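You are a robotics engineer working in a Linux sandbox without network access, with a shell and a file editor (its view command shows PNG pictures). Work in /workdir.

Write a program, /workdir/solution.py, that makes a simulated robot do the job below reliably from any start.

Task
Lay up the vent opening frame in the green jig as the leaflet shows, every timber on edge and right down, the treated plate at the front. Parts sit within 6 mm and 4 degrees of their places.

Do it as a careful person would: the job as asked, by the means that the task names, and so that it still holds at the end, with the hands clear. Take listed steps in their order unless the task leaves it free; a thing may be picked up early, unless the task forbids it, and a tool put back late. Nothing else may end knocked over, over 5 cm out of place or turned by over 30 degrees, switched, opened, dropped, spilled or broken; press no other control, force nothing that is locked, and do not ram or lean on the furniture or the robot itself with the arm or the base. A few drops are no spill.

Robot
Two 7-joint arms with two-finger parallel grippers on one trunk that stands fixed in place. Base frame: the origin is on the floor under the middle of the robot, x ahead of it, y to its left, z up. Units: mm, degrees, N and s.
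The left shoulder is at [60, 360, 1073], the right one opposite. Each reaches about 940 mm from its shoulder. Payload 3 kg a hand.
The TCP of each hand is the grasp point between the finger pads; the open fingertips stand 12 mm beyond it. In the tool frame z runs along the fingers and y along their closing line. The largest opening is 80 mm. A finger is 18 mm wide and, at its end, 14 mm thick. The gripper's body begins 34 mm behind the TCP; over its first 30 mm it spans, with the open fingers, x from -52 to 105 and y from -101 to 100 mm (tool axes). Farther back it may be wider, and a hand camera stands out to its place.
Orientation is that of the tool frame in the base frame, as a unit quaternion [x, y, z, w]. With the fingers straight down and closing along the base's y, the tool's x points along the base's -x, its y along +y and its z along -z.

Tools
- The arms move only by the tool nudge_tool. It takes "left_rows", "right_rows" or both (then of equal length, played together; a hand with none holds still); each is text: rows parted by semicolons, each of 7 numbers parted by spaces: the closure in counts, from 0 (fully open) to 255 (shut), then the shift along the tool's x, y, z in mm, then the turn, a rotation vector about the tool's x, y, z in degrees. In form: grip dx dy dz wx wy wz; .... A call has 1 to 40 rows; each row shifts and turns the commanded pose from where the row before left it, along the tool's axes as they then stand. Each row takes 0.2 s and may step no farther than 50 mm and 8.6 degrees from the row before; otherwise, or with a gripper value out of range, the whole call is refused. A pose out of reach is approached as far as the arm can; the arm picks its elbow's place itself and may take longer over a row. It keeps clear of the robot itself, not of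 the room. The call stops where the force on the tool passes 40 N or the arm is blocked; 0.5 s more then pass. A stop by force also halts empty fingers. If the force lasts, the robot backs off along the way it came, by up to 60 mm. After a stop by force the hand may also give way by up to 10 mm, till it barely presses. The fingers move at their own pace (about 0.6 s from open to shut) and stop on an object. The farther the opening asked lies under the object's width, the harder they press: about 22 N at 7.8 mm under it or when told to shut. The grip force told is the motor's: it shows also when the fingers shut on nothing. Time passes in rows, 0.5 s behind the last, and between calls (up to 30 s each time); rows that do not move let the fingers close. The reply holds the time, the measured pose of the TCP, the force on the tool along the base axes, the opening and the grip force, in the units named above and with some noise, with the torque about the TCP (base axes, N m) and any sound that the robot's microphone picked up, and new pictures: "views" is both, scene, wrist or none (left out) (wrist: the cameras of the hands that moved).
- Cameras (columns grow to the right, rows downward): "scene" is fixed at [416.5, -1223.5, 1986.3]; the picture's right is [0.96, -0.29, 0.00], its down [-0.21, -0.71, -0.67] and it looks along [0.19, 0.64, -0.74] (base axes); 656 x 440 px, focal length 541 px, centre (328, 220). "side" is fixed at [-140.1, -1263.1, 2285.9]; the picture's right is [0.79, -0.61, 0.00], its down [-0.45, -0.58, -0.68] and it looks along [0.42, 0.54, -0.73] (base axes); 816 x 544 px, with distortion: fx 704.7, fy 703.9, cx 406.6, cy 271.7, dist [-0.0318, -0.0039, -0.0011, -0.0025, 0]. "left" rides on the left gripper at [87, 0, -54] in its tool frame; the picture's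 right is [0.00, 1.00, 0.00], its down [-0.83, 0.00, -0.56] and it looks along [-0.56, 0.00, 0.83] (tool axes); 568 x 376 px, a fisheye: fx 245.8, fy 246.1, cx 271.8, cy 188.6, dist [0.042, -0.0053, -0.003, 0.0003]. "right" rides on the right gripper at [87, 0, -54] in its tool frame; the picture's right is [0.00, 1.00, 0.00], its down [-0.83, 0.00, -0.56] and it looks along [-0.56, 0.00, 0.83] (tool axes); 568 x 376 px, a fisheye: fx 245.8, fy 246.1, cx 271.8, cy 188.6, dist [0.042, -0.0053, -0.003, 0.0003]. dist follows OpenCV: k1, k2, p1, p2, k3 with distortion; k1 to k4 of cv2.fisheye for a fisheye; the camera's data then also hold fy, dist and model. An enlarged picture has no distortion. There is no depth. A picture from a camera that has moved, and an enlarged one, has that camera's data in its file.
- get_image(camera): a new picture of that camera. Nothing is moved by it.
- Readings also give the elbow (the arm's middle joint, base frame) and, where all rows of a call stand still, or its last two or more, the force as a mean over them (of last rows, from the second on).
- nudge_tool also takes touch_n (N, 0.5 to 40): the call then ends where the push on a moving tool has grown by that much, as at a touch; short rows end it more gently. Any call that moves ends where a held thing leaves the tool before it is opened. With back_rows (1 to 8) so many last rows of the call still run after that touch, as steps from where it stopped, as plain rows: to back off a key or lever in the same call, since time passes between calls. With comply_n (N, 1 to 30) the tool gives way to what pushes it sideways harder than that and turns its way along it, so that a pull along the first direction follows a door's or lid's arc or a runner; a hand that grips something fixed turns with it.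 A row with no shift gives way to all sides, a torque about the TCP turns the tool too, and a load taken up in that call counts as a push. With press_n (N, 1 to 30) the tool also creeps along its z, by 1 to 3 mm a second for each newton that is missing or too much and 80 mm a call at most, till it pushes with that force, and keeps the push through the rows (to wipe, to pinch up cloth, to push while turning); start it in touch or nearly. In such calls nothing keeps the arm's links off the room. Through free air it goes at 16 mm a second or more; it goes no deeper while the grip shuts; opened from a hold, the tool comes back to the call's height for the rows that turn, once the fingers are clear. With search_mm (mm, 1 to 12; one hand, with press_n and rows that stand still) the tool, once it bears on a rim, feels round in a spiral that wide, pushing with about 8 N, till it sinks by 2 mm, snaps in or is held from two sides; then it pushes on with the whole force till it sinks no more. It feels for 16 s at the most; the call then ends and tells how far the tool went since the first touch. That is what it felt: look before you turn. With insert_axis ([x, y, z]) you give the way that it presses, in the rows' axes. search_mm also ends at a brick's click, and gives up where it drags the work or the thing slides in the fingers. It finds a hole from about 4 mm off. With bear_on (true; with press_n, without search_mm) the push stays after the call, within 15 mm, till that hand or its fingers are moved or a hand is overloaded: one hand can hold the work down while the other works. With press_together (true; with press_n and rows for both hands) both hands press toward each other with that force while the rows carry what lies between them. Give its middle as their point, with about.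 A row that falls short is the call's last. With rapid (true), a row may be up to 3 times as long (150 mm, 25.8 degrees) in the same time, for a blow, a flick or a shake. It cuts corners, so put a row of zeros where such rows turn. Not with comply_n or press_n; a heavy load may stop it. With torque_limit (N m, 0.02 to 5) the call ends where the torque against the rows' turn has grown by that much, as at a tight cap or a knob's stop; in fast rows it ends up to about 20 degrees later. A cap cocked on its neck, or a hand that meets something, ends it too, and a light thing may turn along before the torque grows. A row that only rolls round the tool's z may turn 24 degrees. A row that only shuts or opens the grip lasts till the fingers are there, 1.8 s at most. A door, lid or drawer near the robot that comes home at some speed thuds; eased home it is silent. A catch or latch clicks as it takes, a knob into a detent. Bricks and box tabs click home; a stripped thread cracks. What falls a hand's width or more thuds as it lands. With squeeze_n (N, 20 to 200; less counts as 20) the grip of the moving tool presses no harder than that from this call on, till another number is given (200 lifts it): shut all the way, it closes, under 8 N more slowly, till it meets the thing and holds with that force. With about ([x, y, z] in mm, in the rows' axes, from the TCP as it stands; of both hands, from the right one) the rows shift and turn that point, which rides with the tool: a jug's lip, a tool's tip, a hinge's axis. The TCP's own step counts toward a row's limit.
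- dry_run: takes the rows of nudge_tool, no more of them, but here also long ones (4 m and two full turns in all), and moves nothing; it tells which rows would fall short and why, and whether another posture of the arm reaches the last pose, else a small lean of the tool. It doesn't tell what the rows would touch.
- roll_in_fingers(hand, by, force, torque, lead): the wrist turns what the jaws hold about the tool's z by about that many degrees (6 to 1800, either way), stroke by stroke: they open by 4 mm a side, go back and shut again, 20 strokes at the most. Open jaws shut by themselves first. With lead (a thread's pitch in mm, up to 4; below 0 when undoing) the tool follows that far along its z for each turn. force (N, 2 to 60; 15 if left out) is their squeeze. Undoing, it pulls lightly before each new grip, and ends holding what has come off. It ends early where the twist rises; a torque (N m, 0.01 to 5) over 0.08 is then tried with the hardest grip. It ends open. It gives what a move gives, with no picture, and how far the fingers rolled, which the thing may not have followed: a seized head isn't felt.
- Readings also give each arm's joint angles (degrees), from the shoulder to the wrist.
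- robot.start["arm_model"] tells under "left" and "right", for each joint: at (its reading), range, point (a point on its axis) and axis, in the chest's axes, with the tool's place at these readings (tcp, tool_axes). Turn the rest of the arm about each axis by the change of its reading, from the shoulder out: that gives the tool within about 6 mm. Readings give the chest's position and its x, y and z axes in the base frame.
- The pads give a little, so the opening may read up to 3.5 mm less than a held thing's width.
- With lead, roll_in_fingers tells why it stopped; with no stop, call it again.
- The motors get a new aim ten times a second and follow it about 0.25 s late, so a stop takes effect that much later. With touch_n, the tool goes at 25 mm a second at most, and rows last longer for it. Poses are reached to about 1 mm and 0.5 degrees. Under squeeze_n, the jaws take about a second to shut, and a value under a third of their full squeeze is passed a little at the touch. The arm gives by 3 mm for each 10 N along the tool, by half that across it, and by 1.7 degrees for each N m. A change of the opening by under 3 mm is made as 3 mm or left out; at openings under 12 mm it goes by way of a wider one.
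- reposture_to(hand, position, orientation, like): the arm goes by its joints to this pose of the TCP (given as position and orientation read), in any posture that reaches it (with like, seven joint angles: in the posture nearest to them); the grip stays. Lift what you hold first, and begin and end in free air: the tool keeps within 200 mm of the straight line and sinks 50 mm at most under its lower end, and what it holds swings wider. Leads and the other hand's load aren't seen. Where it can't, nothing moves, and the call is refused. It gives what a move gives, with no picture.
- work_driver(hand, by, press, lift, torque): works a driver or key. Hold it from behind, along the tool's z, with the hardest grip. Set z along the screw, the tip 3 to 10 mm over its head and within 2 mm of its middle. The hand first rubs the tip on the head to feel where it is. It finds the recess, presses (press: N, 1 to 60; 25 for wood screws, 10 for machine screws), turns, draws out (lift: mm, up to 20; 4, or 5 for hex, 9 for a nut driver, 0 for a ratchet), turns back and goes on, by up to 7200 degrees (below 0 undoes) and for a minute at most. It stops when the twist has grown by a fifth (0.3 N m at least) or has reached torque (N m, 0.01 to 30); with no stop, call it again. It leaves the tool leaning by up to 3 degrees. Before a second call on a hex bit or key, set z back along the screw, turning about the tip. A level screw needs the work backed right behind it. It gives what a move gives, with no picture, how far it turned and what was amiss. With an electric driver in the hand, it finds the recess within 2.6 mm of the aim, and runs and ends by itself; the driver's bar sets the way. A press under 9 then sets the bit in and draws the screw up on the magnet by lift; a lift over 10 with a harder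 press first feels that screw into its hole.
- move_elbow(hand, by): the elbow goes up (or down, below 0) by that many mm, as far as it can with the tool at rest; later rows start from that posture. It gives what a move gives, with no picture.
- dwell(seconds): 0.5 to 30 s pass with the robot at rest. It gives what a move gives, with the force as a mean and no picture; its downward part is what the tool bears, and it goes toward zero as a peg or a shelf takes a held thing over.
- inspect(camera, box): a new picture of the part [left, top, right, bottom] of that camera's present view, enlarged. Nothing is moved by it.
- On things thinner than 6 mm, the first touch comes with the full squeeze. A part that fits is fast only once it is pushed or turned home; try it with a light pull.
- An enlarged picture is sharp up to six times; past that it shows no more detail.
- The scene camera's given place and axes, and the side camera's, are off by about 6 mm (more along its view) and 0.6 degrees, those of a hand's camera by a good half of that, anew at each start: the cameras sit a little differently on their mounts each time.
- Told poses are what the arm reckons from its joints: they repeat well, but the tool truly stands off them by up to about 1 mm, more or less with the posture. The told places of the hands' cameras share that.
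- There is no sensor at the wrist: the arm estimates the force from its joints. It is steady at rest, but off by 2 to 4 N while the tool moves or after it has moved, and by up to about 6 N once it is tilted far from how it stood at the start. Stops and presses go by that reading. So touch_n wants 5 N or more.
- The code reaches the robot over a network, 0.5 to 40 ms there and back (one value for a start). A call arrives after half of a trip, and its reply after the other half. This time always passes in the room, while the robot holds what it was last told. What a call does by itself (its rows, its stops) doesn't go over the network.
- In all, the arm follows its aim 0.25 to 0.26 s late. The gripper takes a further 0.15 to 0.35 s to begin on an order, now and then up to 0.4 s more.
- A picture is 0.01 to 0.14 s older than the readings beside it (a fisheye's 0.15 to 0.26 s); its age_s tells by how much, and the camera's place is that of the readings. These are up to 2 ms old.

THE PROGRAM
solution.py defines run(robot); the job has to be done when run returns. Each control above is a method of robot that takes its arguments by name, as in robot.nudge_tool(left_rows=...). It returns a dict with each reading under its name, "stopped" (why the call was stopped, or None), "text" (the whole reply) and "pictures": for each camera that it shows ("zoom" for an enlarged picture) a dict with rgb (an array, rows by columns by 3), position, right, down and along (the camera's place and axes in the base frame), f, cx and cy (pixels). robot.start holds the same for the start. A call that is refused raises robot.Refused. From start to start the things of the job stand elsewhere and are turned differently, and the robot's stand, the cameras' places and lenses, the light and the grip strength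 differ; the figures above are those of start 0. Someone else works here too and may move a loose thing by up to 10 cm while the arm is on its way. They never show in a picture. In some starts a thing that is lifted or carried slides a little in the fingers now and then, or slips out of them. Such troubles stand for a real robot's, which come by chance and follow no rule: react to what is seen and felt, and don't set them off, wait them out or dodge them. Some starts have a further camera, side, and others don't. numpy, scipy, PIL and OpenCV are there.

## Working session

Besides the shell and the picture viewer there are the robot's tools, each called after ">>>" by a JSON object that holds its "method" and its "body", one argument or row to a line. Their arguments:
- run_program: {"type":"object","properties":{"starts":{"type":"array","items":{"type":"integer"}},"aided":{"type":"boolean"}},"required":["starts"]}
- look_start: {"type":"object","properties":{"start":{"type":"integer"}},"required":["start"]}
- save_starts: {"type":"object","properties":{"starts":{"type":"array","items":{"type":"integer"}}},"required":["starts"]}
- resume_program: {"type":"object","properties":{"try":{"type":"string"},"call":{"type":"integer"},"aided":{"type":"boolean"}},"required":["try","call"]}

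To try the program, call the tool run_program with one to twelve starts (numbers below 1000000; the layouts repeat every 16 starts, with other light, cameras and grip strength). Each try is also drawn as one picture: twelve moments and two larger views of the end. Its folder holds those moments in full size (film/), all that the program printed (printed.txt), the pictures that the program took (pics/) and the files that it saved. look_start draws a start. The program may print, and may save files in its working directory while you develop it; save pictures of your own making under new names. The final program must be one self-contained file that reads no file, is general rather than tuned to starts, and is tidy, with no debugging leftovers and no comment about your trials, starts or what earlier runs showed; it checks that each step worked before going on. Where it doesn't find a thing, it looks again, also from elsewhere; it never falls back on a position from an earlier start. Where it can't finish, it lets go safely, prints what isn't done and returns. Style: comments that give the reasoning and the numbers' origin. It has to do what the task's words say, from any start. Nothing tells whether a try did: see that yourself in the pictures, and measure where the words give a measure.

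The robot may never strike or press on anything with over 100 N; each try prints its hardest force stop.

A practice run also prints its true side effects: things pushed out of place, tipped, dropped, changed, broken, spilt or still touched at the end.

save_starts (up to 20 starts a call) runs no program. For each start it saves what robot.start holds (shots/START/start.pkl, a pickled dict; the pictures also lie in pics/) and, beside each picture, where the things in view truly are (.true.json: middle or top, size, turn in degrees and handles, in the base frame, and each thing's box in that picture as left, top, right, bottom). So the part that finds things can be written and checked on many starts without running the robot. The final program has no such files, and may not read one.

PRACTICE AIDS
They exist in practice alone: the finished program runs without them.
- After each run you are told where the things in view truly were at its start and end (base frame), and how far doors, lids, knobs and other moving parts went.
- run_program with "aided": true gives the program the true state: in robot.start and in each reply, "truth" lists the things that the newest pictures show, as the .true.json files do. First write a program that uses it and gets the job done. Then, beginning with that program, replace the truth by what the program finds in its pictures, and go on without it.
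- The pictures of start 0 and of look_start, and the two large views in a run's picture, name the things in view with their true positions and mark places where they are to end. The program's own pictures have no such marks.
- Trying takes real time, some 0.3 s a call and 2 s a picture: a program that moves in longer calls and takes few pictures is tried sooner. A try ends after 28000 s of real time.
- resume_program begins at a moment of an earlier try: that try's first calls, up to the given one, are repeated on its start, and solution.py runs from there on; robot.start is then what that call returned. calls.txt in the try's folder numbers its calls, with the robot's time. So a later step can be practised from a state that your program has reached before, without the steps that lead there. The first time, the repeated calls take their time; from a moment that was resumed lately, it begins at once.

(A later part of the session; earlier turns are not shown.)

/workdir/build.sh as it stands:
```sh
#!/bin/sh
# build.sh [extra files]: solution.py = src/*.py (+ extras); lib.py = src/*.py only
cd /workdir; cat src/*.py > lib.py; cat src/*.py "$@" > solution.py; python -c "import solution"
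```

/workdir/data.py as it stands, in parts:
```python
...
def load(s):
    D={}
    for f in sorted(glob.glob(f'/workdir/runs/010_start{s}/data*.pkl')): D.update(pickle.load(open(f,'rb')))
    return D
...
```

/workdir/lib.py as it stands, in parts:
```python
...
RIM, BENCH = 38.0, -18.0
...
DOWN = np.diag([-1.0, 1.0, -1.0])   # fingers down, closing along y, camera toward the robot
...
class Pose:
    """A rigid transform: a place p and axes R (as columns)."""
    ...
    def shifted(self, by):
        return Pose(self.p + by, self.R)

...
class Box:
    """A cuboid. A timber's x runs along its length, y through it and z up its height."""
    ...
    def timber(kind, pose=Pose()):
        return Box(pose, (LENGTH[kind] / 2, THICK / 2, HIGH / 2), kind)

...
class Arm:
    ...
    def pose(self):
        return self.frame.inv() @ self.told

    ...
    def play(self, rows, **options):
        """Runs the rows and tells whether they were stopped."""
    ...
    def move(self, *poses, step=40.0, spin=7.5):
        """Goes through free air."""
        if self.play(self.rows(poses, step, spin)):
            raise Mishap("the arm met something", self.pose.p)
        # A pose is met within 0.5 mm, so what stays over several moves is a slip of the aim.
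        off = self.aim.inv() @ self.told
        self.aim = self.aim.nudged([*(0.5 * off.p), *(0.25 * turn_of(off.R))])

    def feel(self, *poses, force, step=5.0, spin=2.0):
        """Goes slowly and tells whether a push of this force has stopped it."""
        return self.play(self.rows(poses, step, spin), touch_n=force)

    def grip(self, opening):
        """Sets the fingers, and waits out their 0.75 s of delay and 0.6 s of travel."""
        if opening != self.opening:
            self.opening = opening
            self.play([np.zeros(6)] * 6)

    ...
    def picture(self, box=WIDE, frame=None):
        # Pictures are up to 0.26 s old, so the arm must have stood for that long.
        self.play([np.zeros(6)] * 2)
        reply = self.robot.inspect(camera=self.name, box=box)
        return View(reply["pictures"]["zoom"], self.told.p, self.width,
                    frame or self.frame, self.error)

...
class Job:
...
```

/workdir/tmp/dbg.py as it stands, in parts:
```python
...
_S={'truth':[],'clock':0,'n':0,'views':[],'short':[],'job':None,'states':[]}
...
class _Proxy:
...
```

```bash
cd /workdir; cat runs/011_start0/log.txt | cut -c1-190
```

```text
  26    36    stop: stopped in row 17 (right hand): the force on the tool changed by as much as was asked; the commanded pose now  [0.3 0.3 0. ]
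  26    36   feel True tcp [  16.  -109.4   50.2] F [0.3 0.3 0. ] 
  27    38 cal right [ 711.1 -149.7  818.3] 0.04 [ 1.   1.4 11.8 -0.1  0.  -0.2]
  39    50   seen top plate [  30.6 -408.9   26.5] h177.2 t0.0 err [-1.4 -0.9  0.5] yaw 0.2 truetilt 0
  39    50   seen header [  30.1 -498.5   26.5] h1.0 t0.0 err [0.1 0.5 0.5] yaw 0.0 truetilt 0
  39    50   seen king stud [ 107.5 -318.    26.5] h2.3 t0.0 err [-1.5 -1.   0.5] yaw 0.3 truetilt 0
  39    50   seen sill [  66.6 -581.    26.5] h176.2 t0.0 err [-1.4 -1.   0.5] yaw 0.2 truetilt 0
  39    50   seen cripple [-111.9 -324.6   26.5] h-1.1 t0.0 err [-0.9 -0.6  0.5] yaw -0.1 truetilt 0
  39    50   seen cripple [-203.4 -329.2   26.5] h17.0 t0.0 err [-1.4 -1.2  0.5] yaw 0.0 truetilt 0
  62    91    stop: stopped in row 18 (left hand): the force on the tool changed by as much as was asked; the commanded pose now l [0.8 0.8 1.4]
  62    91   feel True tcp [ 16.2 109.6  50.2] F [0.8 0.8 1.4] 
  63    93 cal left [ 711.  -149.8  818.2] 0.05 [-1.4  3.7  5.1  0.1  0.  -0.4]
  75   105   seen sole plate [ -2.8 412.8  26.5] h177.5 t0.0 err [-0.8 -0.2  0.5] yaw 0.5 truetilt 0
  75   105   seen header [ 52.3 493.5  26.5] h2.9 t0.0 err [-0.7 -0.5  0.5] yaw -0.1 truetilt 0
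  75   105   seen king stud [-113.2  328.3   26.5] h6.0 t0.0 err [-1.2  0.3  0.5] yaw 0.0 truetilt 0
  75   105   seen jack stud [-100.2  606.2   26.5] h160.6 t0.0 err [-0.2  0.2  0.5] yaw -0.4 truetilt 0
  75   105   seen jack stud [123.2 603.8  26.5] h10.5 t0.0 err [-0.8 -0.2  0.5] yaw -0.5 truetilt 0
  75   105   seen cripple [ 87.4 328.4  26.5] h0.4 t0.0 err [-0.6  0.4  0.5] yaw -0.6 truetilt 0
  81   116 leaflet [[242.0, 259.0], [278.0, -159.0]]
  81   116 PICK left sole plate [ -2.8 412.8  26.5] h177.5 t0.0 err [-0.8 -0.2  0.5] yaw 0.5 truetilt 0 d18 L0 u0 o52 r0 -> slot [-162.    -2.1  174.5]
  84   121   fit 1 sole plate [ -2.6 412.8  26.5] h177.5 t0.0 err [-0.6 -0.2  0.5] yaw 0.5 truetilt 0 clarity 0.83
  88   126   fit 2 sole plate [ -2.6 412.6  26.5] h177.4 t0.0 err [-0.6 -0.4  0.5] yaw 0.4 truetilt 0 clarity 0.83
  90   130   feel False tcp [ -2.5 412.9  52.8] F [ 0.3 -0.3  1.4] 
  91   132   took 38.1 22.2 sole plate [ -2.6 412.6  26.5] h177.3 t0.1 err [-0.6 -0.4 -0.5] yaw 0.3 truetilt 0
  94   135   hold slide 0.5 swing 0.3 score 0.36
  97   145   hold slide -0.5 swing -0.2 score 0.40
  99   152   feel False tcp [-162.8   -0.2   88.3] F [ 0.   0.1 -6.9] sole plate [-162.8   -0.1   62. ] h89.9 t0.0 err [-0.8  0.9 -0. ] yaw -0.1 truetilt 0
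 101   153   hold slide 0.3 swing -0.1 score 0.37
 102   156   feel False tcp [-162.3   -0.2   71. ] F [ 1.4 -1.4 -4.5] sole plate [-162.3   -0.    44.5] h89.9 t0.2 err [-1.3 -0.  -0.5] yaw -0.1 truetilt 0
 103   157   feel False tcp [-163.2    0.2   71. ] F [ 4.6 -1.3 -7.5] sole plate [-163.1    0.3   44.5] h89.9 t0.2 err [-1.1  0.3 -0.5] yaw -0.1 truetilt 0
 112   168   exam sole plate [-162.8    0.4   44.6] h90.0 t0.0 err [-0.8  0.4  0.6] yaw 0.0 truetilt 0 clarity 0.95
 112   168 PICK right top plate [  30.6 -408.9   26.5] h177.2 t0.0 err [-1.4 -0.9  0.5] yaw 0.2 truetilt 0 d18 L10 u0 o52 r9 -> slot [151.8   2.  176.9]
 117   180   fit 1 top plate [  30.4 -408.5   26.5] h177.2 t0.0 err [-1.6 -0.5  0.5] yaw 0.2 truetilt 0 clarity 0.86
 121   184   fit 2 top plate [  30.4 -408.7   26.5] h177.2 t0.0 err [-1.6 -0.7  0.5] yaw 0.2 truetilt 0 clarity 0.86
 123   188   feel False tcp [  30.3 -409.1   53.6] F [0.6 0.5 1. ] 
 124   190   took 38.1 22.2 top plate [  30.4 -408.9   26.5] h177.2 t0.1 err [-1.6 -0.9 -0.5] yaw 0.2 truetilt 0
 127   193   hold slide 1.2 swing 0.6 score 0.37
 130   202   hold slide -0.7 swing 0.0 score 0.31
 132   210   feel False tcp [151.2   0.9  91.9] F [ 0.4 -0.2 -7.2] top plate [155.5   0.9  64.6] h90.0 t8.9 err [-0.5 -0.1 -0.4] yaw -0.0 truetilt 9
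 134   211   hold slide -0.3 swing -0.2 score 0.30
 135   213   feel False tcp [151.6   0.6  73.2] F [ 1.4 -0.7 -4.8] top plate [155.9   0.6  46.2] h90.0 t9.0 err [-1.1 -0.4  0.2] yaw -0.0 truetilt 9
 136   214   feel False tcp [152.7   0.9  73.2] F [-0.1 -1.9 -5.3] top plate [156.9   0.9  46.2] h90.0 t8.8 err [-1.1 -0.1  0.2] yaw -0.0 truetilt 9
 145   223   exam top plate [162.9  -0.   45.2] h90.0 t0.1 err [-1.1 -1.   1.2] yaw -0.0 truetilt 0 clarity 0.00
 145   223 MISHAP a timber doesn't sit as it should [162.   0.  44.]
 146   224 RESCAN [162.    0.   44.5] ['top plate']
 166   239   loose header [  30.1 -498.5   26.5] h1.0 t0.0 err [0.1 0.5 0.5] yaw 0.0 truetilt 0
 166   239   loose king stud [ 107.5 -318.    26.5] h2.3 t0.0 err [-1.5 -1.   0.5] yaw 0.3 truetilt 0
 166   239   loose sill [  66.6 -581.    26.5] h176.2 t0.0 err [-1.4 -1.   0.5] yaw 0.2 truetilt 0
 166   239   loose cripple [-111.9 -324.6   26.5] h-1.1 t0.0 err [-0.9 -0.6  0.5] yaw -0.1 truetilt 0
 166   239   loose cripple [-203.4 -329.2   26.5] h17.0 t0.0 err [-1.4 -1.2  0.5] yaw 0.0 truetilt 0
 166   239   loose header [ 52.3 493.5  26.5] h2.9 t0.0 err [-0.7 -0.5  0.5] yaw -0.1 truetilt 0
 166   239   loose king stud [-113.2  328.3   26.5] h6.0 t0.0 err [-1.2  0.3  0.5] yaw 0.0 truetilt 0
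 166   239   loose jack stud [-100.2  606.2   26.5] h160.6 t0.0 err [-0.2  0.2  0.5] yaw -0.4 truetilt 0
 166   239   loose jack stud [123.2 603.8  26.5] h10.5 t0.0 err [-0.8 -0.2  0.5] yaw -0.5 truetilt 0
 166   239   loose cripple [ 87.4 328.4  26.5] h0.4 t0.0 err [-0.6  0.4  0.5] yaw -0.6 truetilt 0
 166   239   missing ['top plate']
 166   239 RESCAN [ 120. -120.    0.] ['top plate']
 184   258   loose header [  30.1 -498.5   26.5] h1.0 t0.0 err [0.1 0.5 0.5] yaw 0.0 truetilt 0
 184   258   loose king stud [ 107.5 -318.    26.5] h2.3 t0.0 err [-1.5 -1.   0.5] yaw 0.3 truetilt 0
 184   258   loose sill [  66.6 -581.    26.5] h176.2 t0.0 err [-1.4 -1.   0.5] yaw 0.2 truetilt 0
 184   258   loose cripple [-111.9 -324.6   26.5] h-1.1 t0.0 err [-0.9 -0.6  0.5] yaw -0.1 truetilt 0
 184   258   loose cripple [-203.4 -329.2   26.5] h17.0 t0.0 err [-1.4 -1.2  0.5] yaw 0.0 truetilt 0
 184   258   loose header [ 52.3 493.5  26.5] h2.9 t0.0 err [-0.7 -0.5  0.5] yaw -0.1 truetilt 0
 184   258   loose king stud [-113.2  328.3   26.5] h6.0 t0.0 err [-1.2  0.3  0.5] yaw 0.0 truetilt 0
 184   258   loose jack stud [-100.2  606.2   26.5] h160.6 t0.0 err [-0.2  0.2  0.5] yaw -0.4 truetilt 0
 184   258   loose jack stud [123.2 603.8  26.5] h10.5 t0.0 err [-0.8 -0.2  0.5] yaw -0.5 truetilt 0
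 184   258   loose cripple [ 87.4 328.4  26.5] h0.4 t0.0 err [-0.6  0.4  0.5] yaw -0.6 truetilt 0
 184   258   missing ['top plate']
 184   258 RESCAN [120. 120.   0.] ['top plate']
 199   281   fit 5 cripple [ 87.5 328.3  26.5] h0.4 t0.0 err [-0.5  0.3  0.5] yaw -0.6 truetilt 0 clarity 0.93
 199   281   loose header [  30.1 -498.5   26.5] h1.0 t0.0 err [0.1 0.5 0.5] yaw 0.0 truetilt 0
 199   281   loose king stud [ 107.5 -318.    26.5] h2.3 t0.0 err [-1.5 -1.   0.5] yaw 0.3 truetilt 0
 199   281   loose sill [  66.6 -581.    26.5] h176.2 t0.0 err [-1.4 -1.   0.5] yaw 0.2 truetilt 0
 199   281   loose cripple [-111.9 -324.6   26.5] h-1.1 t0.0 err [-0.9 -0.6  0.5] yaw -0.1 truetilt 0
 199   281   loose cripple [-203.4 -329.2   26.5] h17.0 t0.0 err [-1.4 -1.2  0.5] yaw 0.0 truetilt 0
 199   281   loose header [ 52.3 493.5  26.5] h2.9 t0.0 err [-0.7 -0.5  0.5] yaw -0.1 truetilt 0
 199   281   loose king stud [-113.2  328.3   26.5] h6.0 t0.0 err [-1.2  0.3  0.5] yaw 0.0 truetilt 0
 199   281   loose jack stud [-100.2  606.2   26.5] h160.6 t0.0 err [-0.2  0.2  0.5] yaw -0.4 truetilt 0
 199   281   loose jack stud [123.2 603.8  26.5] h10.5 t0.0 err [-0.8 -0.2  0.5] yaw -0.5 truetilt 0
 199   281   loose cripple [ 87.5 328.3  26.5] h0.4 t0.0 err [-0.5  0.3  0.5] yaw -0.6 truetilt 0
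 199   281   missing []
 199   281 PICK right king stud [ 107.5 -318.    26.5] h2.3 t0.0 err [-1.5 -1.   0.5] yaw 0.3 truetilt 0 d12 L0 u0 o52 r0 -> slot [   0.8 -219.   174.4]
 203   296   fit 1 king stud [ 107.7 -317.8   26.5] h2.3 t0.0 err [-1.3 -0.8  0.5] yaw 0.3 truetilt 0 clarity 0.89
 208   305   fit 2 king stud [ 107.7 -317.8   26.5] h2.3 t0.0 err [-1.3 -0.8  0.5] yaw 0.3 truetilt 0 clarity 0.85
 210   308   feel False tcp [ 107.  -318.    58.9] F [0.6 0.4 0.2] 
 211   310   took 38.1 22.1 king stud [ 107.7 -318.2   26.1] h2.4 t0.6 err [-1.3 -0.2 -0.9] yaw 0.4 truetilt 0
 214   313   hold slide -0.3 swing -0.2 score 0.50
 217   318   hold slide 0.5 swing 0.2 score 0.45
 219   326   feel False tcp [  -1.2 -223.   146. ] F [ 0.3 -0.3 -2.8] king stud [  -0.4 -222.9  113.4] h-0.0 t0.3 err [-1.4  0.1 -0.6] yaw -0.0 truetilt 1
 221   327   hold slide 0.2 swing -0.2 score 0.46
 222   332   feel False tcp [  -0.6 -223.1   76.9] F [ 0.4 -0.6 -0.4] king stud [   0.  -223.2   44. ] h-0.0 t0.3 err [-1.  -0.2 -1. ] yaw -0.0 truetilt 0
 223   333   feel False tcp [  -0.9 -223.3   76.9] F [ 1.4  3.  -1.8] king stud [  -0.3 -223.4   44. ] h-0.0 t0.2 err [-1.3 -0.4 -1. ] yaw -0.0 truetilt 0
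 232   345   exam king stud [  -0.4 -223.2   44.4] h0.0 t0.0 err [-1.4 -0.2  0.4] yaw 0.0 truetilt 0 clarity 0.90
 232   345 PICK left king stud [-113.2  328.3   26.5] h6.0 t0.0 err [-1.2  0.3  0.5] yaw 0.0 truetilt 0 d18 L10 u0 o52 r0 -> slot [  0.8 219.  174.4]
 237   356   fit 1 king stud [-113.1  327.5   26.5] h6.3 t0.0 err [-1.1 -0.5  0.5] yaw 0.3 truetilt 0 clarity 0.88
 241   359   fit 2 king stud [-113.1  327.5   26.5] h6.3 t0.0 err [-1.1 -0.5  0.5] yaw 0.3 truetilt 0 clarity 0.86
 243   363   feel False tcp [-112.5  327.6   53.2] F [ 0.4 -1.2  2.3] 
 244   365   took 38.1 21.6 king stud [-113.2  327.3   26.4] h6.5 t0.1 err [-0.2 -0.7 -0.6] yaw 0.5 truetilt 0
 247   368   hold slide -0.3 swing 0.0 score 0.47
 250   373   hold slide -0.7 swing -0.1 score 0.46
 252   382   feel False tcp [ -0.2 222.6 139.3] F [ 0.  -0.2 -3.4] king stud [ -0.7 222.6 113.6] h-0.1 t0.3 err [-0.7 -0.4  0.6] yaw -0.1 truetilt 0
 254   382   hold slide 0.8 swing 0.0 score 0.49
 255   388   feel False tcp [  1.  222.6  71.2] F [ 0.6 -0.8 -0.1] king stud [  0.4 222.6  44.7] h-0.0 t0.2 err [-0.6 -0.4 -0.3] yaw -0.0 truetilt 0
 256   389   feel False tcp [  1.2 223.   71.3] F [ 0.7 -3.5 -3.6] king stud [  0.6 222.9  44.8] h-0.0 t0.3 err [-0.4 -0.1 -0.2] yaw -0.0 truetilt 0
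 265   402   exam king stud [  0.1 222.6  44.7] h0.0 t0.1 err [-0.9 -0.4  0.7] yaw 0.0 truetilt 0 clarity 0.87
 265   402 PICK right header [  30.1 -498.5   26.5] h1.0 t0.0 err [0.1 0.5 0.5] yaw 0.0 truetilt 0 d12 L0 u0 o52 r3 -> slot [116.6   1.7 175.4]
 270   412   fit 1 header [  29.  -499.3   26.5] h1.1 t0.0 err [-1.  -0.3  0.5] yaw 0.1 truetilt 0 clarity 0.84
 274   416   fit 2 header [  29.  -499.6   26.5] h1.0 t0.0 err [-1.  -0.6  0.5] yaw 0.0 truetilt 0 clarity 0.83
 276   419   feel False tcp [  29.1 -499.8   59. ] F [-0.3 -0.3  0.6] 
 277   421   took 38.1 21.9 header [  29.1 -499.7   26.6] h0.9 t0.0 err [-0.9 -0.7 -0.4] yaw -0.1 truetilt 0
 280   424   hold slide 0.7 swing 0.2 score 0.47
 284   436   hold slide 0.2 swing 0.0 score 0.33
 286   443   feel False tcp [119.9  -0.1 146.1] F [ 1.7 -0.2 -6.8] header [121.7  -0.3 112.6] h89.9 t3.0 err [-1.3 -0.3 -1.4] yaw -0.1 truetilt 3
 288   444   hold slide -0.5 swing 0.0 score 0.38
 289   447   feel False tcp [120.3  -0.6 101.4] F [ 0.2 -0.6 -5.5] header [122.1  -0.8  68.4] h89.9 t3.0 err [-0.9 -0.8 -0.6] yaw -0.1 truetilt 3
 290   448   feel False tcp [121.7  -0.9 100.9] F [-2.  -0.3 -5. ] header [123.3  -1.   67.9] h90.0 t2.7 err [-0.7  0.  -0.1] yaw -0.0 truetilt 3
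 298   459   exam header [123.   -0.2  44.7] h90.1 t0.1 err [-1.  -0.2  0.7] yaw 0.1 truetilt 0 clarity 0.87
 298   459 PICK left header [ 52.3 493.5  26.5] h2.9 t0.0 err [-0.7 -0.5  0.5] yaw -0.1 truetilt 0 d18 L0 u0 o52 r0 -> bench [-183.4  364.    26.5]
 303   472   fit 1 header [ 52.7 493.3  26.5] h2.9 t0.0 err [-0.3 -0.7  0.5] yaw -0.1 truetilt 0 clarity 0.91
 307   476   fit 2 header [ 52.7 493.2  26.5] h2.9 t0.0 err [-0.3 -0.8  0.5] yaw -0.1 truetilt 0 clarity 0.90
 309   480   feel False tcp [ 52.  493.7  53.3] F [-0.4  0.8  2. ] 
 310   482   took 38.1 21.9 header [ 52.6 493.4  26.5] h2.7 t0.1 err [-0.4 -0.6 -0.5] yaw -0.3 truetilt 0
 313   484   hold slide -0.0 swing 0.0 score 0.36
 316   490   hold slide 0.0 swing 0.0 score 0.32
 318   495    stop: stopped in row 9 (left hand): the force on the tool changed by as much as was asked; the commanded pose now li [-0.2 -0.6 -5.2]
 318   495   feel True tcp [-184.2  363.6   53.5] F [-0.2 -0.6 -5.2] header [-183.6  363.7   26.7] h14.9 t0.2 err [-0.6 -0.3 -0.3] yaw -0.1 truetilt 0
 320   498 PICK right header [-183.6  363.7   26.5] h15.0 t0.0 err [-0.6 -0.3  0.5] yaw 0.0 truetilt 0 d12 L0 u0 o52 r0 -> slot [ 80.    1.7 174.4]
 325   512   fit 1 header [-183.4  363.5   26.5] h14.9 t0.0 err [-0.4 -0.5  0.5] yaw -0.1 truetilt 0 clarity 0.82
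 329   516   fit 2 header [-183.4  363.5   26.5] h14.9 t0.0 err [-0.4 -0.5  0.5] yaw -0.1 truetilt 0 clarity 0.82
 331   519   feel False tcp [-182.7  363.7   59.1] F [ 0.8  0.2 -0.2] 
 332   521   took 38.1 22.1 header [-183.3  363.6   26.5] h14.9 t0.0 err [-0.3 -0.4 -0.5] yaw -0.1 truetilt 0
 335   524   hold slide 0.0 swing 0.0 score 0.41
 338   534   hold slide 0.5 swing 0.1 score 0.35
 340   541   feel False tcp [ 84.5  -0.1 146.3] F [ 0.1 -0.2 -6.2] header [ 84.6  -0.8 113.2] h90.0 t0.1 err [-0.4 -0.8  0.2] yaw -0.0 truetilt 0
 342   542   hold slide -1.7 swing -0.3 score 0.36
 343   546   feel False tcp [ 85.   -0.1 103.7] F [ 1.1  0.6 -3.4] header [84.9 -0.8 72.4] h90.0 t0.2 err [-1.1 -0.8  1.4] yaw -0.0 truetilt 0
 344   547   feel False tcp [ 86.2  -0.2 103.6] F [ 0.1  1.6 -4.2] header [86.1 -0.9 72.3] h90.0 t0.2 err [-0.9  0.1  1.3] yaw 0.0 truetilt 0
 352   557   exam header [86.2 -0.5 44.6] h89.9 t0.0 err [-0.8 -0.5  0.6] yaw -0.1 truetilt 0 clarity 0.83
 352   557 PICK left jack stud [-100.2  606.2   26.5] h160.6 t0.0 err [-0.2  0.2  0.5] yaw -0.4 truetilt 0 d12 L0 u0 o52 r0 -> slot [-39.5 179.  174.3]
 357   576   fit 1 jack stud [-100.1  606.2   26.5] h160.6 t0.0 err [-0.1  0.2  0.5] yaw -0.4 truetilt 0 clarity 0.87
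 361   579   fit 2 jack stud [-100.   606.2   26.5] h160.6 t0.0 err [0.  0.2 0.5] yaw -0.4 truetilt 0 clarity 0.85
 363   583   feel False tcp [-99.6 606.4  59.4] F [ 0.1 -0.7  1.8] 
 364   585   took 38.1 21.7 jack stud [-99.9 606.3  26.5] h160.5 t0.3 err [ 0.1  0.3 -0.5] yaw -0.5 truetilt 0
 367   588   hold slide 0.0 swing 0.0 score 0.50
 370   596   hold slide -0.3 swing 0.0 score 0.47
 372   605   feel False tcp [-38.8 184.2 145.8] F [ 0.9 -1.2 -3.4] jack stud [-39.1 184.1 113.2] h179.9 t0.1 err [-1.1  0.1  0.2] yaw -0.1 truetilt 0
 374   606   hold slide -1.0 swing 0.7 score 0.44
 375   610   feel False tcp [-38.3 183.3 103.7] F [ 0.9  0.2 -2. ] jack stud [-38.7 183.4  72.1] h179.9 t0.3 err [-1.7 -0.6  1.1] yaw -0.1 truetilt 1
 376   611   feel False tcp [-38.3 184.6 103.6] F [ 0.5  0.  -2.4] jack stud [-38.7 184.7  72. ] h179.9 t0.3 err [-1.7 -0.3  1. ] yaw -0.1 truetilt 1
 384   622   exam jack stud [-40.5 184.5  44.8] h180.0 t0.1 err [-0.5 -0.5  0.8] yaw -0.0 truetilt 0 clarity 0.80
 384   622 PICK left jack stud [123.2 603.8  26.5] h10.5 t0.0 err [-0.8 -0.2  0.5] yaw -0.5 truetilt 0 d18 L0 u0 o52 r0 -> bench [-183.4  364.    26.5]
 387   629   fit 1 jack stud [123.3 603.7  26.5] h10.5 t0.0 err [-0.7 -0.3  0.5] yaw -0.5 truetilt 0 clarity 0.93
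 391   635   fit 2 jack stud [123.5 603.7  26.5] h10.5 t0.0 err [-0.5 -0.3  0.5] yaw -0.5 truetilt 0 clarity 0.69
 393   639   feel False tcp [123.2 604.2  52.4] F [ 0.  -0.4  0.8] 
 394   641   took 38.1 21.9 jack stud [123.6 604.2  26.7] h10.4 t0.2 err [-0.4  0.2 -0.3] yaw -0.6 truetilt 0
 397   644   hold slide 0.0 swing 0.0 score 0.52
 400   651   hold slide -0.5 swing 0.0 score 0.39
 402   656    stop: stopped in row 9 (left hand): the force on the tool changed by as much as was asked; the commanded pose now li [ 0.8 -0.6 -1.4]
 402   656   feel True tcp [-183.1  363.4   52.7] F [ 0.8 -0.6 -1.4] jack stud [-182.9  363.5   27.3] h14.9 t0.1 err [-0.9 -0.5  0.3] yaw -0.1 truetilt 0
 404   660 PICK right jack stud [-182.9  363.5   26.5] h15.0 t0.0 err [-0.9 -0.5  0.5] yaw 0.0 truetilt 0 d12 L0 u0 o52 r0 -> slot [ -39.5 -179.   174.3]
 409   679   fit 1 jack stud [-183.2  363.5   26.5] h14.9 t0.0 err [-1.2 -0.5  0.5] yaw -0.1 truetilt 0 clarity 0.80
 413   682   fit 2 jack stud [-183.   363.6   26.5] h14.9 t0.0 err [-1.  -0.4  0.5] yaw -0.1 truetilt 0 clarity 0.79
 415   685   feel False tcp [-183.4  363.2   59.4] F [ 0.8 -0.8 -0.5] 
 416   688   took 38.1 22.2 jack stud [-182.9  363.5   26.6] h14.8 t0.0 err [-0.9 -0.5 -0.4] yaw -0.2 truetilt 0
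 419   691   hold slide 1.0 swing 0.5 score 0.43
 422   700   hold slide -0.5 swing -0.1 score 0.53
 424   709   feel False tcp [ -39.7 -182.3  147. ] F [ 1.3 -0.6 -1.6] jack stud [ -39.  -182.2  113.6] h-0.0 t0.3 err [-1.  -0.2 -0.4] yaw -0.0 truetilt 1
 426   710   hold slide 0.3 swing 0.0 score 0.50
 427   714   feel False tcp [ -39.2 -182.7  104.4] F [ 0.4  0.5 -2.6] jack stud [ -38.5 -182.6   70.8] h-0.0 t0.3 err [-1.5 -0.6 -0.2] yaw -0.0 truetilt 1
 428   715   feel False tcp [ -39.4 -183.5  104.4] F [ 0.5  1.  -2.3] jack stud [ -38.7 -183.4   70.8] h-0.0 t0.3 err [-0.7 -0.4 -0.2] yaw -0.0 truetilt 1
 436   724   exam jack stud [ -41.6 -182.5   46.5] h0.1 t0.2 err [-1.6 -0.5  2.5] yaw 0.1 truetilt 0 clarity 0.81
 436   724 PICK right cripple [-111.9 -324.6   26.5] h-1.1 t0.0 err [-0.9 -0.6  0.5] yaw -0.1 truetilt 0 d12 L0 u0 o52 r0 -> slot [-103.     0.   162.5]
 439   736   fit 1 cripple [-112.  -324.    26.5] h-0.9 t0.0 err [-1.   0.   0.5] yaw 0.1 truetilt 0 clarity 0.95
 443   740   fit 2 cripple [-112.1 -323.8   26.5] h-0.9 t0.0 err [-1.1  0.2  0.5] yaw 0.1 truetilt 0 clarity 0.91
 445   743   feel False tcp [-111.9 -324.    59.1] F [ 0.5 -0.3  0.1] 
 446   745   took 38.1 22.6 cripple [-112.1 -324.    26.4] h-0.7 t0.1 err [-1.1  0.  -0.6] yaw 0.3 truetilt 0
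 449   748   hold slide 0.2 swing 0.1 score 0.34
 452   754   hold slide -0.5 swing 0.0 score 0.39
 454   760   feel False tcp [-108.5    0.3  146.2] F [ 1.7  0.1 -0.9] cripple [-108.6    0.3  113.8] h0.1 t0.0 err [-0.6 -0.7 -0.2] yaw 0.1 truetilt 0
 456   761   hold slide -8.7 swing 0.0 score 0.35
 457   766    stop: stopped in row 18 (right hand): the force on the tool changed by as much as was asked; the commanded pose now  [ 2.  -1.4  1.9]
 457   766   feel True tcp [-108.    -0.9   76.8] F [ 2.  -1.4  1.9] cripple [-108.1   -0.9   53.2] h0.2 t0.0 err [-1.1  0.1  8.2] yaw 0.2 truetilt 0
 459   766   hold slide 11.3 swing 0.0 score 0.47
 460   768   feel False tcp [-108.5    1.    77. ] F [ 4.3 -2.9  1.4] cripple [-108.5    1.    42.1] h0.1 t0.1 err [-0.5 -0.  -2.9] yaw 0.1 truetilt 0
 469   778   exam cripple [-109.1    1.1   44.6] h0.0 t0.5 err [-1.1  0.1  0.6] yaw 0.0 truetilt 0 clarity 0.97
 469   778 PICK right cripple [-203.4 -329.2   26.5] h17.0 t0.0 err [-1.4 -1.2  0.5] yaw 0.0 truetilt 0 d12 L0 u0 o52 r0 -> slot [-103.  -140.   162.5]
 472   788   fit 1 cripple [-203.6 -328.6   26.5] h17.7 t0.0 err [-1.6 -0.6  0.5] yaw 0.7 truetilt 0 clarity 0.70
 476   792   fit 2 cripple [-203.5 -328.5   26.5] h17.6 t0.0 err [-1.5 -0.5  0.5] yaw 0.6 truetilt 0 clarity 0.78
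 478   796   feel False tcp [-203.5 -328.3   59. ] F [ 1.3 -1.3 -0.3] 
 479   798   took 38.1 21.6 cripple [-203.6 -328.2   26.5] h17.6 t0.2 err [-1.6 -0.2 -0.5] yaw -0.4 truetilt 0
 482   801   hold slide -0.0 swing 0.1 score 0.42
 485   806   hold slide 0.5 swing 0.4 score 0.41
 487   812   feel False tcp [-108.9 -144.2  146.6] F [ 0.8  0.3 -1.5] cripple [-108.8 -144.2  113.6] h0.2 t0.3 err [-1.8 -0.2 -0.4] yaw 0.2 truetilt 1
 489   813   hold slide -0.0 swing 0.1 score 0.33
 490   816   feel False tcp [-108.6 -144.4  103. ] F [ 0.9 -0.1 -0.2] cripple [-108.5 -144.4   70. ] h0.2 t0.2 err [-1.5 -0.4  0. ] yaw 0.2 truetilt 1
 491   818   feel False tcp [-107.7 -145.4  102.7] F [ 1.2  1.5 -1.5] cripple [-107.6 -145.3   69.7] h0.3 t0.3 err [-1.6 -0.3 -0.3] yaw 0.3 truetilt 1
 499   826   exam cripple [-109.2 -144.4   44.3] h-0.6 t1.9 err [-46.2  -0.4  -9.7] yaw -0.6 truetilt 50 clarity 0.05
 499   826 MISHAP a timber doesn't sit as it should [-107. -144.   44.]
 500   827 RESCAN [-107.  -144.    44.5] ['cripple']
 516   843   fit 5 sole plate [-162.9   -0.4   44.5] h90.0 t0.0 err [-0.9 -0.4  0.5] yaw 0.0 truetilt 0 clarity 0.77
 516   843   fit 5 king stud [  -0.2 -222.8   44.5] h0.0 t0.0 err [-1.2 -0.8  0.5] yaw 0.0 truetilt 0 clarity 0.91
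 516   843   fit 5 jack stud [ -40.8 -184.2   44.5] h0.1 t0.0 err [-0.8 -1.2  0.5] yaw 0.1 truetilt 0 clarity 0.92
 516   843   fit 5 cripple [-108.9    0.4   44.5] h0.4 t0.0 err [-0.9 -0.6  0.5] yaw 0.4 truetilt 0 clarity 0.98
 516   843   loose sill [  66.6 -581.    26.5] h176.2 t0.0 err [-1.4 -1.   0.5] yaw 0.2 truetilt 0
 516   843   loose cripple [ 87.5 328.3  26.5] h0.4 t0.0 err [-0.5  0.3  0.5] yaw -0.6 truetilt 0
 516   843   loose cripple [ -63.8 -143.9   54.5] h-179.8 t49.0 err [-0.8  0.1  0.5] yaw 0.2 truetilt 50
 516   843   missing []
 516   843 PICK left cripple [ 87.5 328.3  26.5] h0.4 t0.0 err [-0.5  0.3  0.5] yaw -0.6 truetilt 0 d12 L0 u0 o52 r0 -> slot [-103.   140.   162.5]
 521   861   fit 1 cripple [ 87.6 328.1  26.5] h0.6 t0.0 err [-0.4  0.1  0.5] yaw -0.4 truetilt 0 clarity 0.93
 525   867   fit 2 cripple [ 87.6 328.1  26.5] h0.6 t0.0 err [-0.4  0.1  0.5] yaw -0.4 truetilt 0 clarity 0.94
 527   870   feel False tcp [ 87.9 328.4  58.7] F [ 0.6 -0.3  1.1] 
 528   872   took 38.1 22.4 cripple [ 87.5 328.3  26.6] h0.6 t0.2 err [-0.5 -0.7 -0.4] yaw -0.4 truetilt 0
 531   876   hold slide 0.0 swing 0.0 score 0.45
 534   881   hold slide -0.7 swing 0.0 score 0.44
 536   887   feel False tcp [-107.8  144.4  144.9] F [-0.3 -1.3  0. ] cripple [-108.2  144.4  113.5] h-0.2 t0.2 err [-0.2  0.4  0.5] yaw -0.2 truetilt 0
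 538   888   hold slide 1.7 swing 1.6 score 0.44
 539   891   feel False tcp [-108.6  144.8  103.9] F [ 1.3 -1.2 -0.5] cripple [-109.   144.7   70.7] h-0.1 t0.3 err [-2.  -0.3 -1.3] yaw -0.1 truetilt 1
 540   892   feel False tcp [-107.9  147.   104.1] F [ 1.4 -2.1 -0.5] cripple [-108.3  146.9   70.9] h-0.1 t0.3 err [-1.3 -0.1 -1.1] yaw -0.1 truetilt 1
 549   902   exam cripple [-108.3  144.6   46.7] h0.5 t1.6 err [-44.3  -2.4  -7.3] yaw 0.5 truetilt 52 clarity 0.01
 549   902 MISHAP a timber doesn't sit as it should [-107.  144.   44.]
 550   903 RESCAN [-107.   144.    44.5] ['cripple']
 567   926   fit 5 king stud [ -0.  223.2  44.5] h-0.0 t0.0 err [-1.   0.2  0.5] yaw -0.0 truetilt 0 clarity 0.72
 567   926   fit 5 jack stud [-40.5 184.4  44.5] h179.9 t0.0 err [-0.5 -0.6  0.5] yaw -0.1 truetilt 0 clarity 0.82
 567   926   fit 5 cripple [-108.5    0.9   44.5] h0.0 t0.0 err [-0.5 -0.1  0.5] yaw 0.0 truetilt 0 clarity 0.98
 567   926   loose sill [  66.6 -581.    26.5] h176.2 t0.0 err [-1.4 -1.   0.5] yaw 0.2 truetilt 0
 567   926   loose cripple [ -63.8 -143.9   54.5] h-179.8 t49.0 err [-0.8  0.1  0.5] yaw 0.2 truetilt 50
 567   926   loose cripple [-65.1 146.2  53.6] h179.8 t51.4 err [-1.1 -0.8 -0.4] yaw -0.2 truetilt 52
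 567   926   missing []
 567   926 STUCK no cripple can be gripped
 570   946 END 789s real, 134 views, open 3
```

View /workdir/runs/011_start0/film.png

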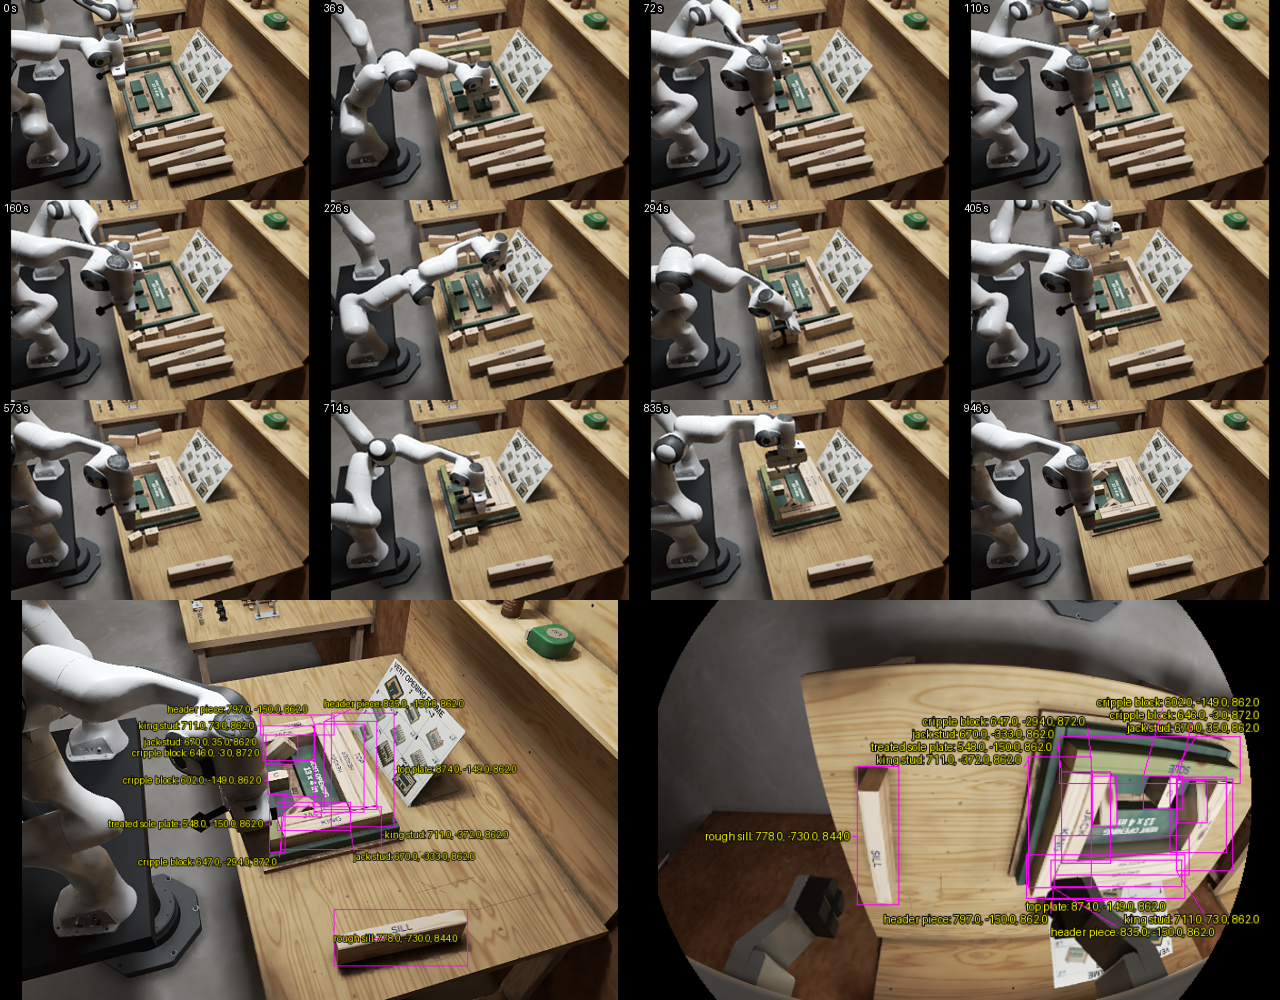

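```bash
cd /workdir; cat > tmp/res.py <<'E'


def restore(robot,path,n):
    """Job as it was at the last saved state before call n."""
    S=_pk.load(open(path,'rb'))['states']; st=[s for s in S if s['n']<=n][-1]
    job=Job(robot); job.timbers=[Box.timber(k,Pose(p,R)) for k,p,R in st['timbers']]
    for a in job.arms:
        p,R,e,ap,aR,o=st['arms'][a.name]; a.frame=Pose(p,R); a.error=e; a.opening=o
        if st['n']==n: a.aim=Pose(ap,aR)
        if a.name in st['parked']: job.parked.add(a)
    job.leaflet=Box(Pose(*st['leaflet'][:2]),st['leaflet'][2]); job.area=st['area']
    return job
E
cat > tmp/x.py <<'E'
def run(robot):
    robot=_Proxy(robot); job=restore(robot,'/workdir/runs/011_start0/dbg.pkl',491); a=job.arms[0]
    a.opening=48
    for i in range(5):
        a.play([np.zeros(6)]); r=_S['reply']
        print(r['clock'],a.width,[(x['centre'],x['tilt']) for x in _S['truth'] if 'crip' in x['name'] and x['centre'][1]<-250])
    for i in range(4):
        a.move(a.pose.shifted(15*Z),step=15); r=_S['reply']
        print(r['clock'],a.pose.p,[(x['centre'],x['tilt']) for x in _S['truth'] if 'crip' in x['name'] and x['centre'][1]<-250])
E
./build.sh tmp/dbg.py tmp/res.py tmp/x.py; sed -n 486,494p runs/011_start0/calls.txt
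```

```text
486 808.0 s nudge_tool
487 812.0 s nudge_tool
488 812.9 s nudge_tool
489 812.9 s inspect
490 816.4 s nudge_tool
491 817.5 s nudge_tool
492 819.5 s nudge_tool
493 821.3 s nudge_tool
494 822.8 s nudge_tool
```

>>> {"method": "resume_program", "body": {
  "try": "011_start0",
  "call": 491,
  "aided": true
}}

```text
start 0: the program ran to its end; ended at 826 s after 9 calls; force stops 0; side effects: none; picture: runs/012_start0/film.png
truly, at the start (base frame, mm): treated sole plate middle [708.0, 263.0, 844.0], turned -3.0 degrees; top plate middle [742.0, -558.0, 844.0], turned -3.0 degrees; king stud middle [598.0, 178.0, 844.0], turned 6.0 degrees; king stud middle [819.0, -467.0, 844.0], turned 2.0 degrees; header piece middle [763.0, 344.0, 844.0], turned 3.0 degrees; header piece middle [740.0, -649.0, 844.0], turned 1.0 degrees; jack stud middle [610.0, 456.0, 844.0], turned -19.0 degrees; jack stud middle [834.0, 454.0, 844.0], turned 11.0 degrees; cripple block middle [798.0, 178.0, 844.0], turned 1.0 degrees; cripple block middle [599.0, -474.0, 844.0], turned -1.0 degrees; cripple block middle [508.0, -478.0, 844.0], turned 17.0 degrees; rough sill middle [778.0, -730.0, 844.0], turned -4.0 degrees
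truly, at the end (base frame, mm): treated sole plate middle [548.0, -150.0, 862.0], turned -90.0 degrees; top plate middle [874.0, -149.0, 862.0], turned -90.0 degrees; king stud middle [711.0, 73.0, 862.0], turned 0.0 degrees; king stud middle [711.0, -372.0, 862.0], turned 0.0 degrees; header piece middle [797.0, -150.0, 862.0], turned 90.0 degrees; header piece middle [835.0, -150.0, 862.0], turned 90.0 degrees; jack stud middle [670.0, 35.0, 862.0], turned 0.0 degrees; jack stud middle [670.0, -333.0, 862.0], turned 0.0 degrees; cripple block middle [798.0, 178.0, 844.0], turned 1.0 degrees; cripple block middle [602.0, -149.0, 862.0], turned 0.0 degrees; cripple block middle [647.0, -294.0, 872.0], turned 0.0 degrees; rough sill middle [778.0, -730.0, 844.0], turned -4.0 degrees
818.6 48.0 [([647.0, -294.0, 872.0], 50)]
819.3 48.0 [([647.0, -294.0, 872.0], 50)]
820.0 48.0 [([647.0, -294.0, 872.0], 50)]
820.7 48.0 [([647.0, -294.0, 872.0], 50)]
821.4 48.0 [([647.0, -294.0, 872.0], 50)]
822.7 [-107.9 -146.6  117.7] [([647.0, -294.0, 872.0], 50)]
823.8 [-108.1 -146.8  132.7] [([647.0, -294.0, 872.0], 50)]
825.1 [-108.5 -147.6  147.1] [([647.0, -294.0, 872.0], 50)]
826.2 [-108.3 -147.4  162.2] [([647.0, -294.0, 872.0], 50)]
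```

```bash
cd /workdir; cat > tmp/x.py <<'E'
def run(robot):
    robot=_Proxy(robot); job=restore(robot,'/workdir/runs/011_start0/dbg.pkl',491); a=job.arms[0]
    def st(t): print(t,a.pose.p,a.force,a.width,[(x['centre'],x['tilt']) for x in _S['truth'] if 'crip' in x['name'] and x['centre'][1]<-250])
    a.opening=0; st('start')
    a.move(a.pose.shifted((2.5,0,0))); st('moved')
    a.opening=48
    a.play([np.zeros(6)]*5); st('open')
E
./build.sh tmp/dbg.py tmp/res.py tmp/x.py
```

```text
(no output)
```

>>> {"method": "resume_program", "body": {
  "try": "011_start0",
  "call": 491,
  "aided": true
}}

```text
start 0: the program ran to its end; ended at 820 s after 2 calls; force stops 0; side effects: none; picture: runs/013_start0/film.png
truly, at the start (base frame, mm): treated sole plate middle [708.0, 263.0, 844.0], turned -3.0 degrees; top plate middle [742.0, -558.0, 844.0], turned -3.0 degrees; king stud middle [598.0, 178.0, 844.0], turned 6.0 degrees; king stud middle [819.0, -467.0, 844.0], turned 2.0 degrees; header piece middle [763.0, 344.0, 844.0], turned 3.0 degrees; header piece middle [740.0, -649.0, 844.0], turned 1.0 degrees; jack stud middle [610.0, 456.0, 844.0], turned -19.0 degrees; jack stud middle [834.0, 454.0, 844.0], turned 11.0 degrees; cripple block middle [798.0, 178.0, 844.0], turned 1.0 degrees; cripple block middle [599.0, -474.0, 844.0], turned -1.0 degrees; cripple block middle [508.0, -478.0, 844.0], turned 17.0 degrees; rough sill middle [778.0, -730.0, 844.0], turned -4.0 degrees
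truly, at the end (base frame, mm): treated sole plate middle [548.0, -150.0, 862.0], turned -90.0 degrees; top plate middle [874.0, -149.0, 862.0], turned -90.0 degrees; king stud middle [711.0, 73.0, 862.0], turned 0.0 degrees; king stud middle [711.0, -372.0, 862.0], turned 0.0 degrees; header piece middle [797.0, -150.0, 862.0], turned 90.0 degrees; header piece middle [835.0, -150.0, 862.0], turned 90.0 degrees; jack stud middle [670.0, 35.0, 862.0], turned 0.0 degrees; jack stud middle [671.0, -333.0, 862.0], turned 0.0 degrees; cripple block middle [798.0, 178.0, 844.0], turned 1.0 degrees; cripple block middle [602.0, -149.0, 862.0], turned 0.0 degrees; cripple block middle [647.0, -295.0, 872.0], turned 0.0 degrees; rough sill middle [778.0, -730.0, 844.0], turned -4.0 degrees
start [-107.6 -145.3  102.7] [ 1.2  1.5 -1.5] 38.1 [([604.0, -295.0, 888.0], 1)]
moved [-105.7 -145.8  102.5] [ 0.8  0.5 -0.5] 38.1 [([606.0, -296.0, 888.0], 1)]
open [-105.7 -145.8  102.4] [ 1.4 -0.3  1. ] 48.0 [([647.0, -295.0, 872.0], 50)]
```

```bash
cd /workdir; cat > tmp/x.py <<'E'
def run(robot):
    robot=_Proxy(robot); job=restore(robot,'/workdir/runs/011_start0/dbg.pkl',491); a=job.arms[0]
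    def st(t): print(t,a.pose.p,a.force,a.width,[(x['centre'],x['tilt'],x['yaw']) for x in _S['truth'] if 'crip' in x['name'] and x['centre'][1]<-250])
    a.opening=0
    home=a.pose
    a.move(a.pose.shifted((1,1,100)),step=15); P=Pose((-110,-400,BENCH+77),DOWN)
    a.move(P.shifted(140*Z)); 
    for h in (25,25,32):
        a.move(P.shifted(h*Z)); st('over')
        a.grip(48); st('open')
        x=[x for x in _S['truth'] if 'crip' in x['name'] and x['centre'][1]<-250][0]
        if x['tilt']>3: return
        a.grip(60); a.move(P); a.grip(0)
    a.move(P.shifted(140*Z)); a.move(Pose((-106,-143,200),DOWN)); a.move(Pose((-106,-143.5,102.7),DOWN),step=10); st('slot')
    a.grip(48); st('open')
E
./build.sh tmp/dbg.py tmp/res.py tmp/x.py
```

```text
(no output)
```

>>> {"method": "resume_program", "body": {
  "try": "011_start0",
  "call": 491,
  "aided": true
}}

```text
start 0: the program ran to its end; ended at 857 s after 21 calls; force stops 0; side effects: none; picture: runs/014_start0/film.png
truly, at the start (base frame, mm): treated sole plate middle [708.0, 263.0, 844.0], turned -3.0 degrees; top plate middle [742.0, -558.0, 844.0], turned -3.0 degrees; king stud middle [598.0, 178.0, 844.0], turned 6.0 degrees; king stud middle [819.0, -467.0, 844.0], turned 2.0 degrees; header piece middle [763.0, 344.0, 844.0], turned 3.0 degrees; header piece middle [740.0, -649.0, 844.0], turned 1.0 degrees; jack stud middle [610.0, 456.0, 844.0], turned -19.0 degrees; jack stud middle [834.0, 454.0, 844.0], turned 11.0 degrees; cripple block middle [798.0, 178.0, 844.0], turned 1.0 degrees; cripple block middle [599.0, -474.0, 844.0], turned -1.0 degrees; cripple block middle [508.0, -478.0, 844.0], turned 17.0 degrees; rough sill middle [778.0, -730.0, 844.0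], turned -4.0 degrees
truly, at the end (base frame, mm): treated sole plate middle [548.0, -150.0, 862.0], turned -90.0 degrees; top plate middle [874.0, -149.0, 862.0], turned -90.0 degrees; king stud middle [711.0, 73.0, 862.0], turned 0.0 degrees; king stud middle [711.0, -372.0, 862.0], turned 0.0 degrees; header piece middle [797.0, -150.0, 862.0], turned 90.0 degrees; header piece middle [835.0, -150.0, 862.0], turned 90.0 degrees; jack stud middle [670.0, 35.0, 862.0], turned 0.0 degrees; jack stud middle [670.0, -334.0, 862.0], turned 0.0 degrees; cripple block middle [798.0, 178.0, 844.0], turned 1.0 degrees; cripple block middle [602.0, -149.0, 862.0], turned 0.0 degrees; cripple block middle [645.0, -293.0, 872.0], turned 0.0 degrees; rough sill middle [778.0, -730.0, 844.0], turned -4.0 degrees
over [-110.7 -399.9   84. ] [ 0.3 -0.1  0. ] 38.1 [([601.0, -550.0, 870.0], 0, 0.0)]
open [-110.8 -400.1   85.1] [ 0.5 -0.2  1.3] 48.0 [([601.0, -550.0, 844.0], 0, 0.0)]
over [-110.2 -399.8   84.7] [ 0.7 -0.7 -0.6] 38.1 [([600.0, -549.0, 869.0], 0, 0.0)]
open [-110.2 -400.3   84.6] [ 0.7 -0.5 -0.4] 48.0 [([600.0, -550.0, 844.0], 0, 0.0)]
over [-109.5 -400.2   91.7] [ 0.5  0.4 -1.7] 38.1 [([601.0, -550.0, 877.0], 0, 0.0)]
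open [-109.7 -400.3   91.5] [ 0.7 -0.6 -0.8] 48.0 [([601.0, -550.0, 844.0], 0, 0.0)]
slot [-105.9 -144.1  103.3] [ 0.8 -1.2 -0.2] 38.1 [([605.0, -294.0, 889.0], 0, 0.0)]
open [-105.9 -143.7  103.2] [-0.2 -1.5  0.4] 48.0 [([645.0, -293.0, 872.0], 53, 0.0)]
```

```bash
cd /workdir; cat > tmp/x.py <<'E'
def run(robot):
    robot=_Proxy(robot); job=restore(robot,'/workdir/runs/011_start0/dbg.pkl',491); a=job.arms[0]
    def st(t): print(t,a.pose.p,a.force,a.width,[(x['centre'],x['tilt'],x['yaw']) for x in _S['truth'] if 'crip' in x['name'] and x['centre'][1]<-250])
    a.opening=0
    a.move(a.pose.shifted((1,1,100)),step=15); P=Pose((-110,-400,BENCH+77),DOWN)
    a.move(P.shifted(140*Z)); a.move(P.shifted(2*Z)); a.grip(60)
    a.move(Pose((-120,-144,260),DOWN)); a.picture(); a.move(Pose((-40,-144,190),DOWN)); a.picture();a.move(P.shifted(140*Z))
    a.move(P.shifted(17*Z)); a.grip(0); st('regrip')
    a.move(P.shifted(150*Z)); a.move(Pose((-106,-143,200),DOWN)); a.move(Pose((-106,-143.5,140),DOWN),step=10); st('slot')
    for z in (125,118,112,107,103):
        print(a.feel(Pose((-106,-143.5,z),DOWN),force=8,step=2)); st('low')
    a.grip(48); st('open')
E
./build.sh tmp/dbg.py tmp/res.py tmp/x.py
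```

```text
(no output)
```

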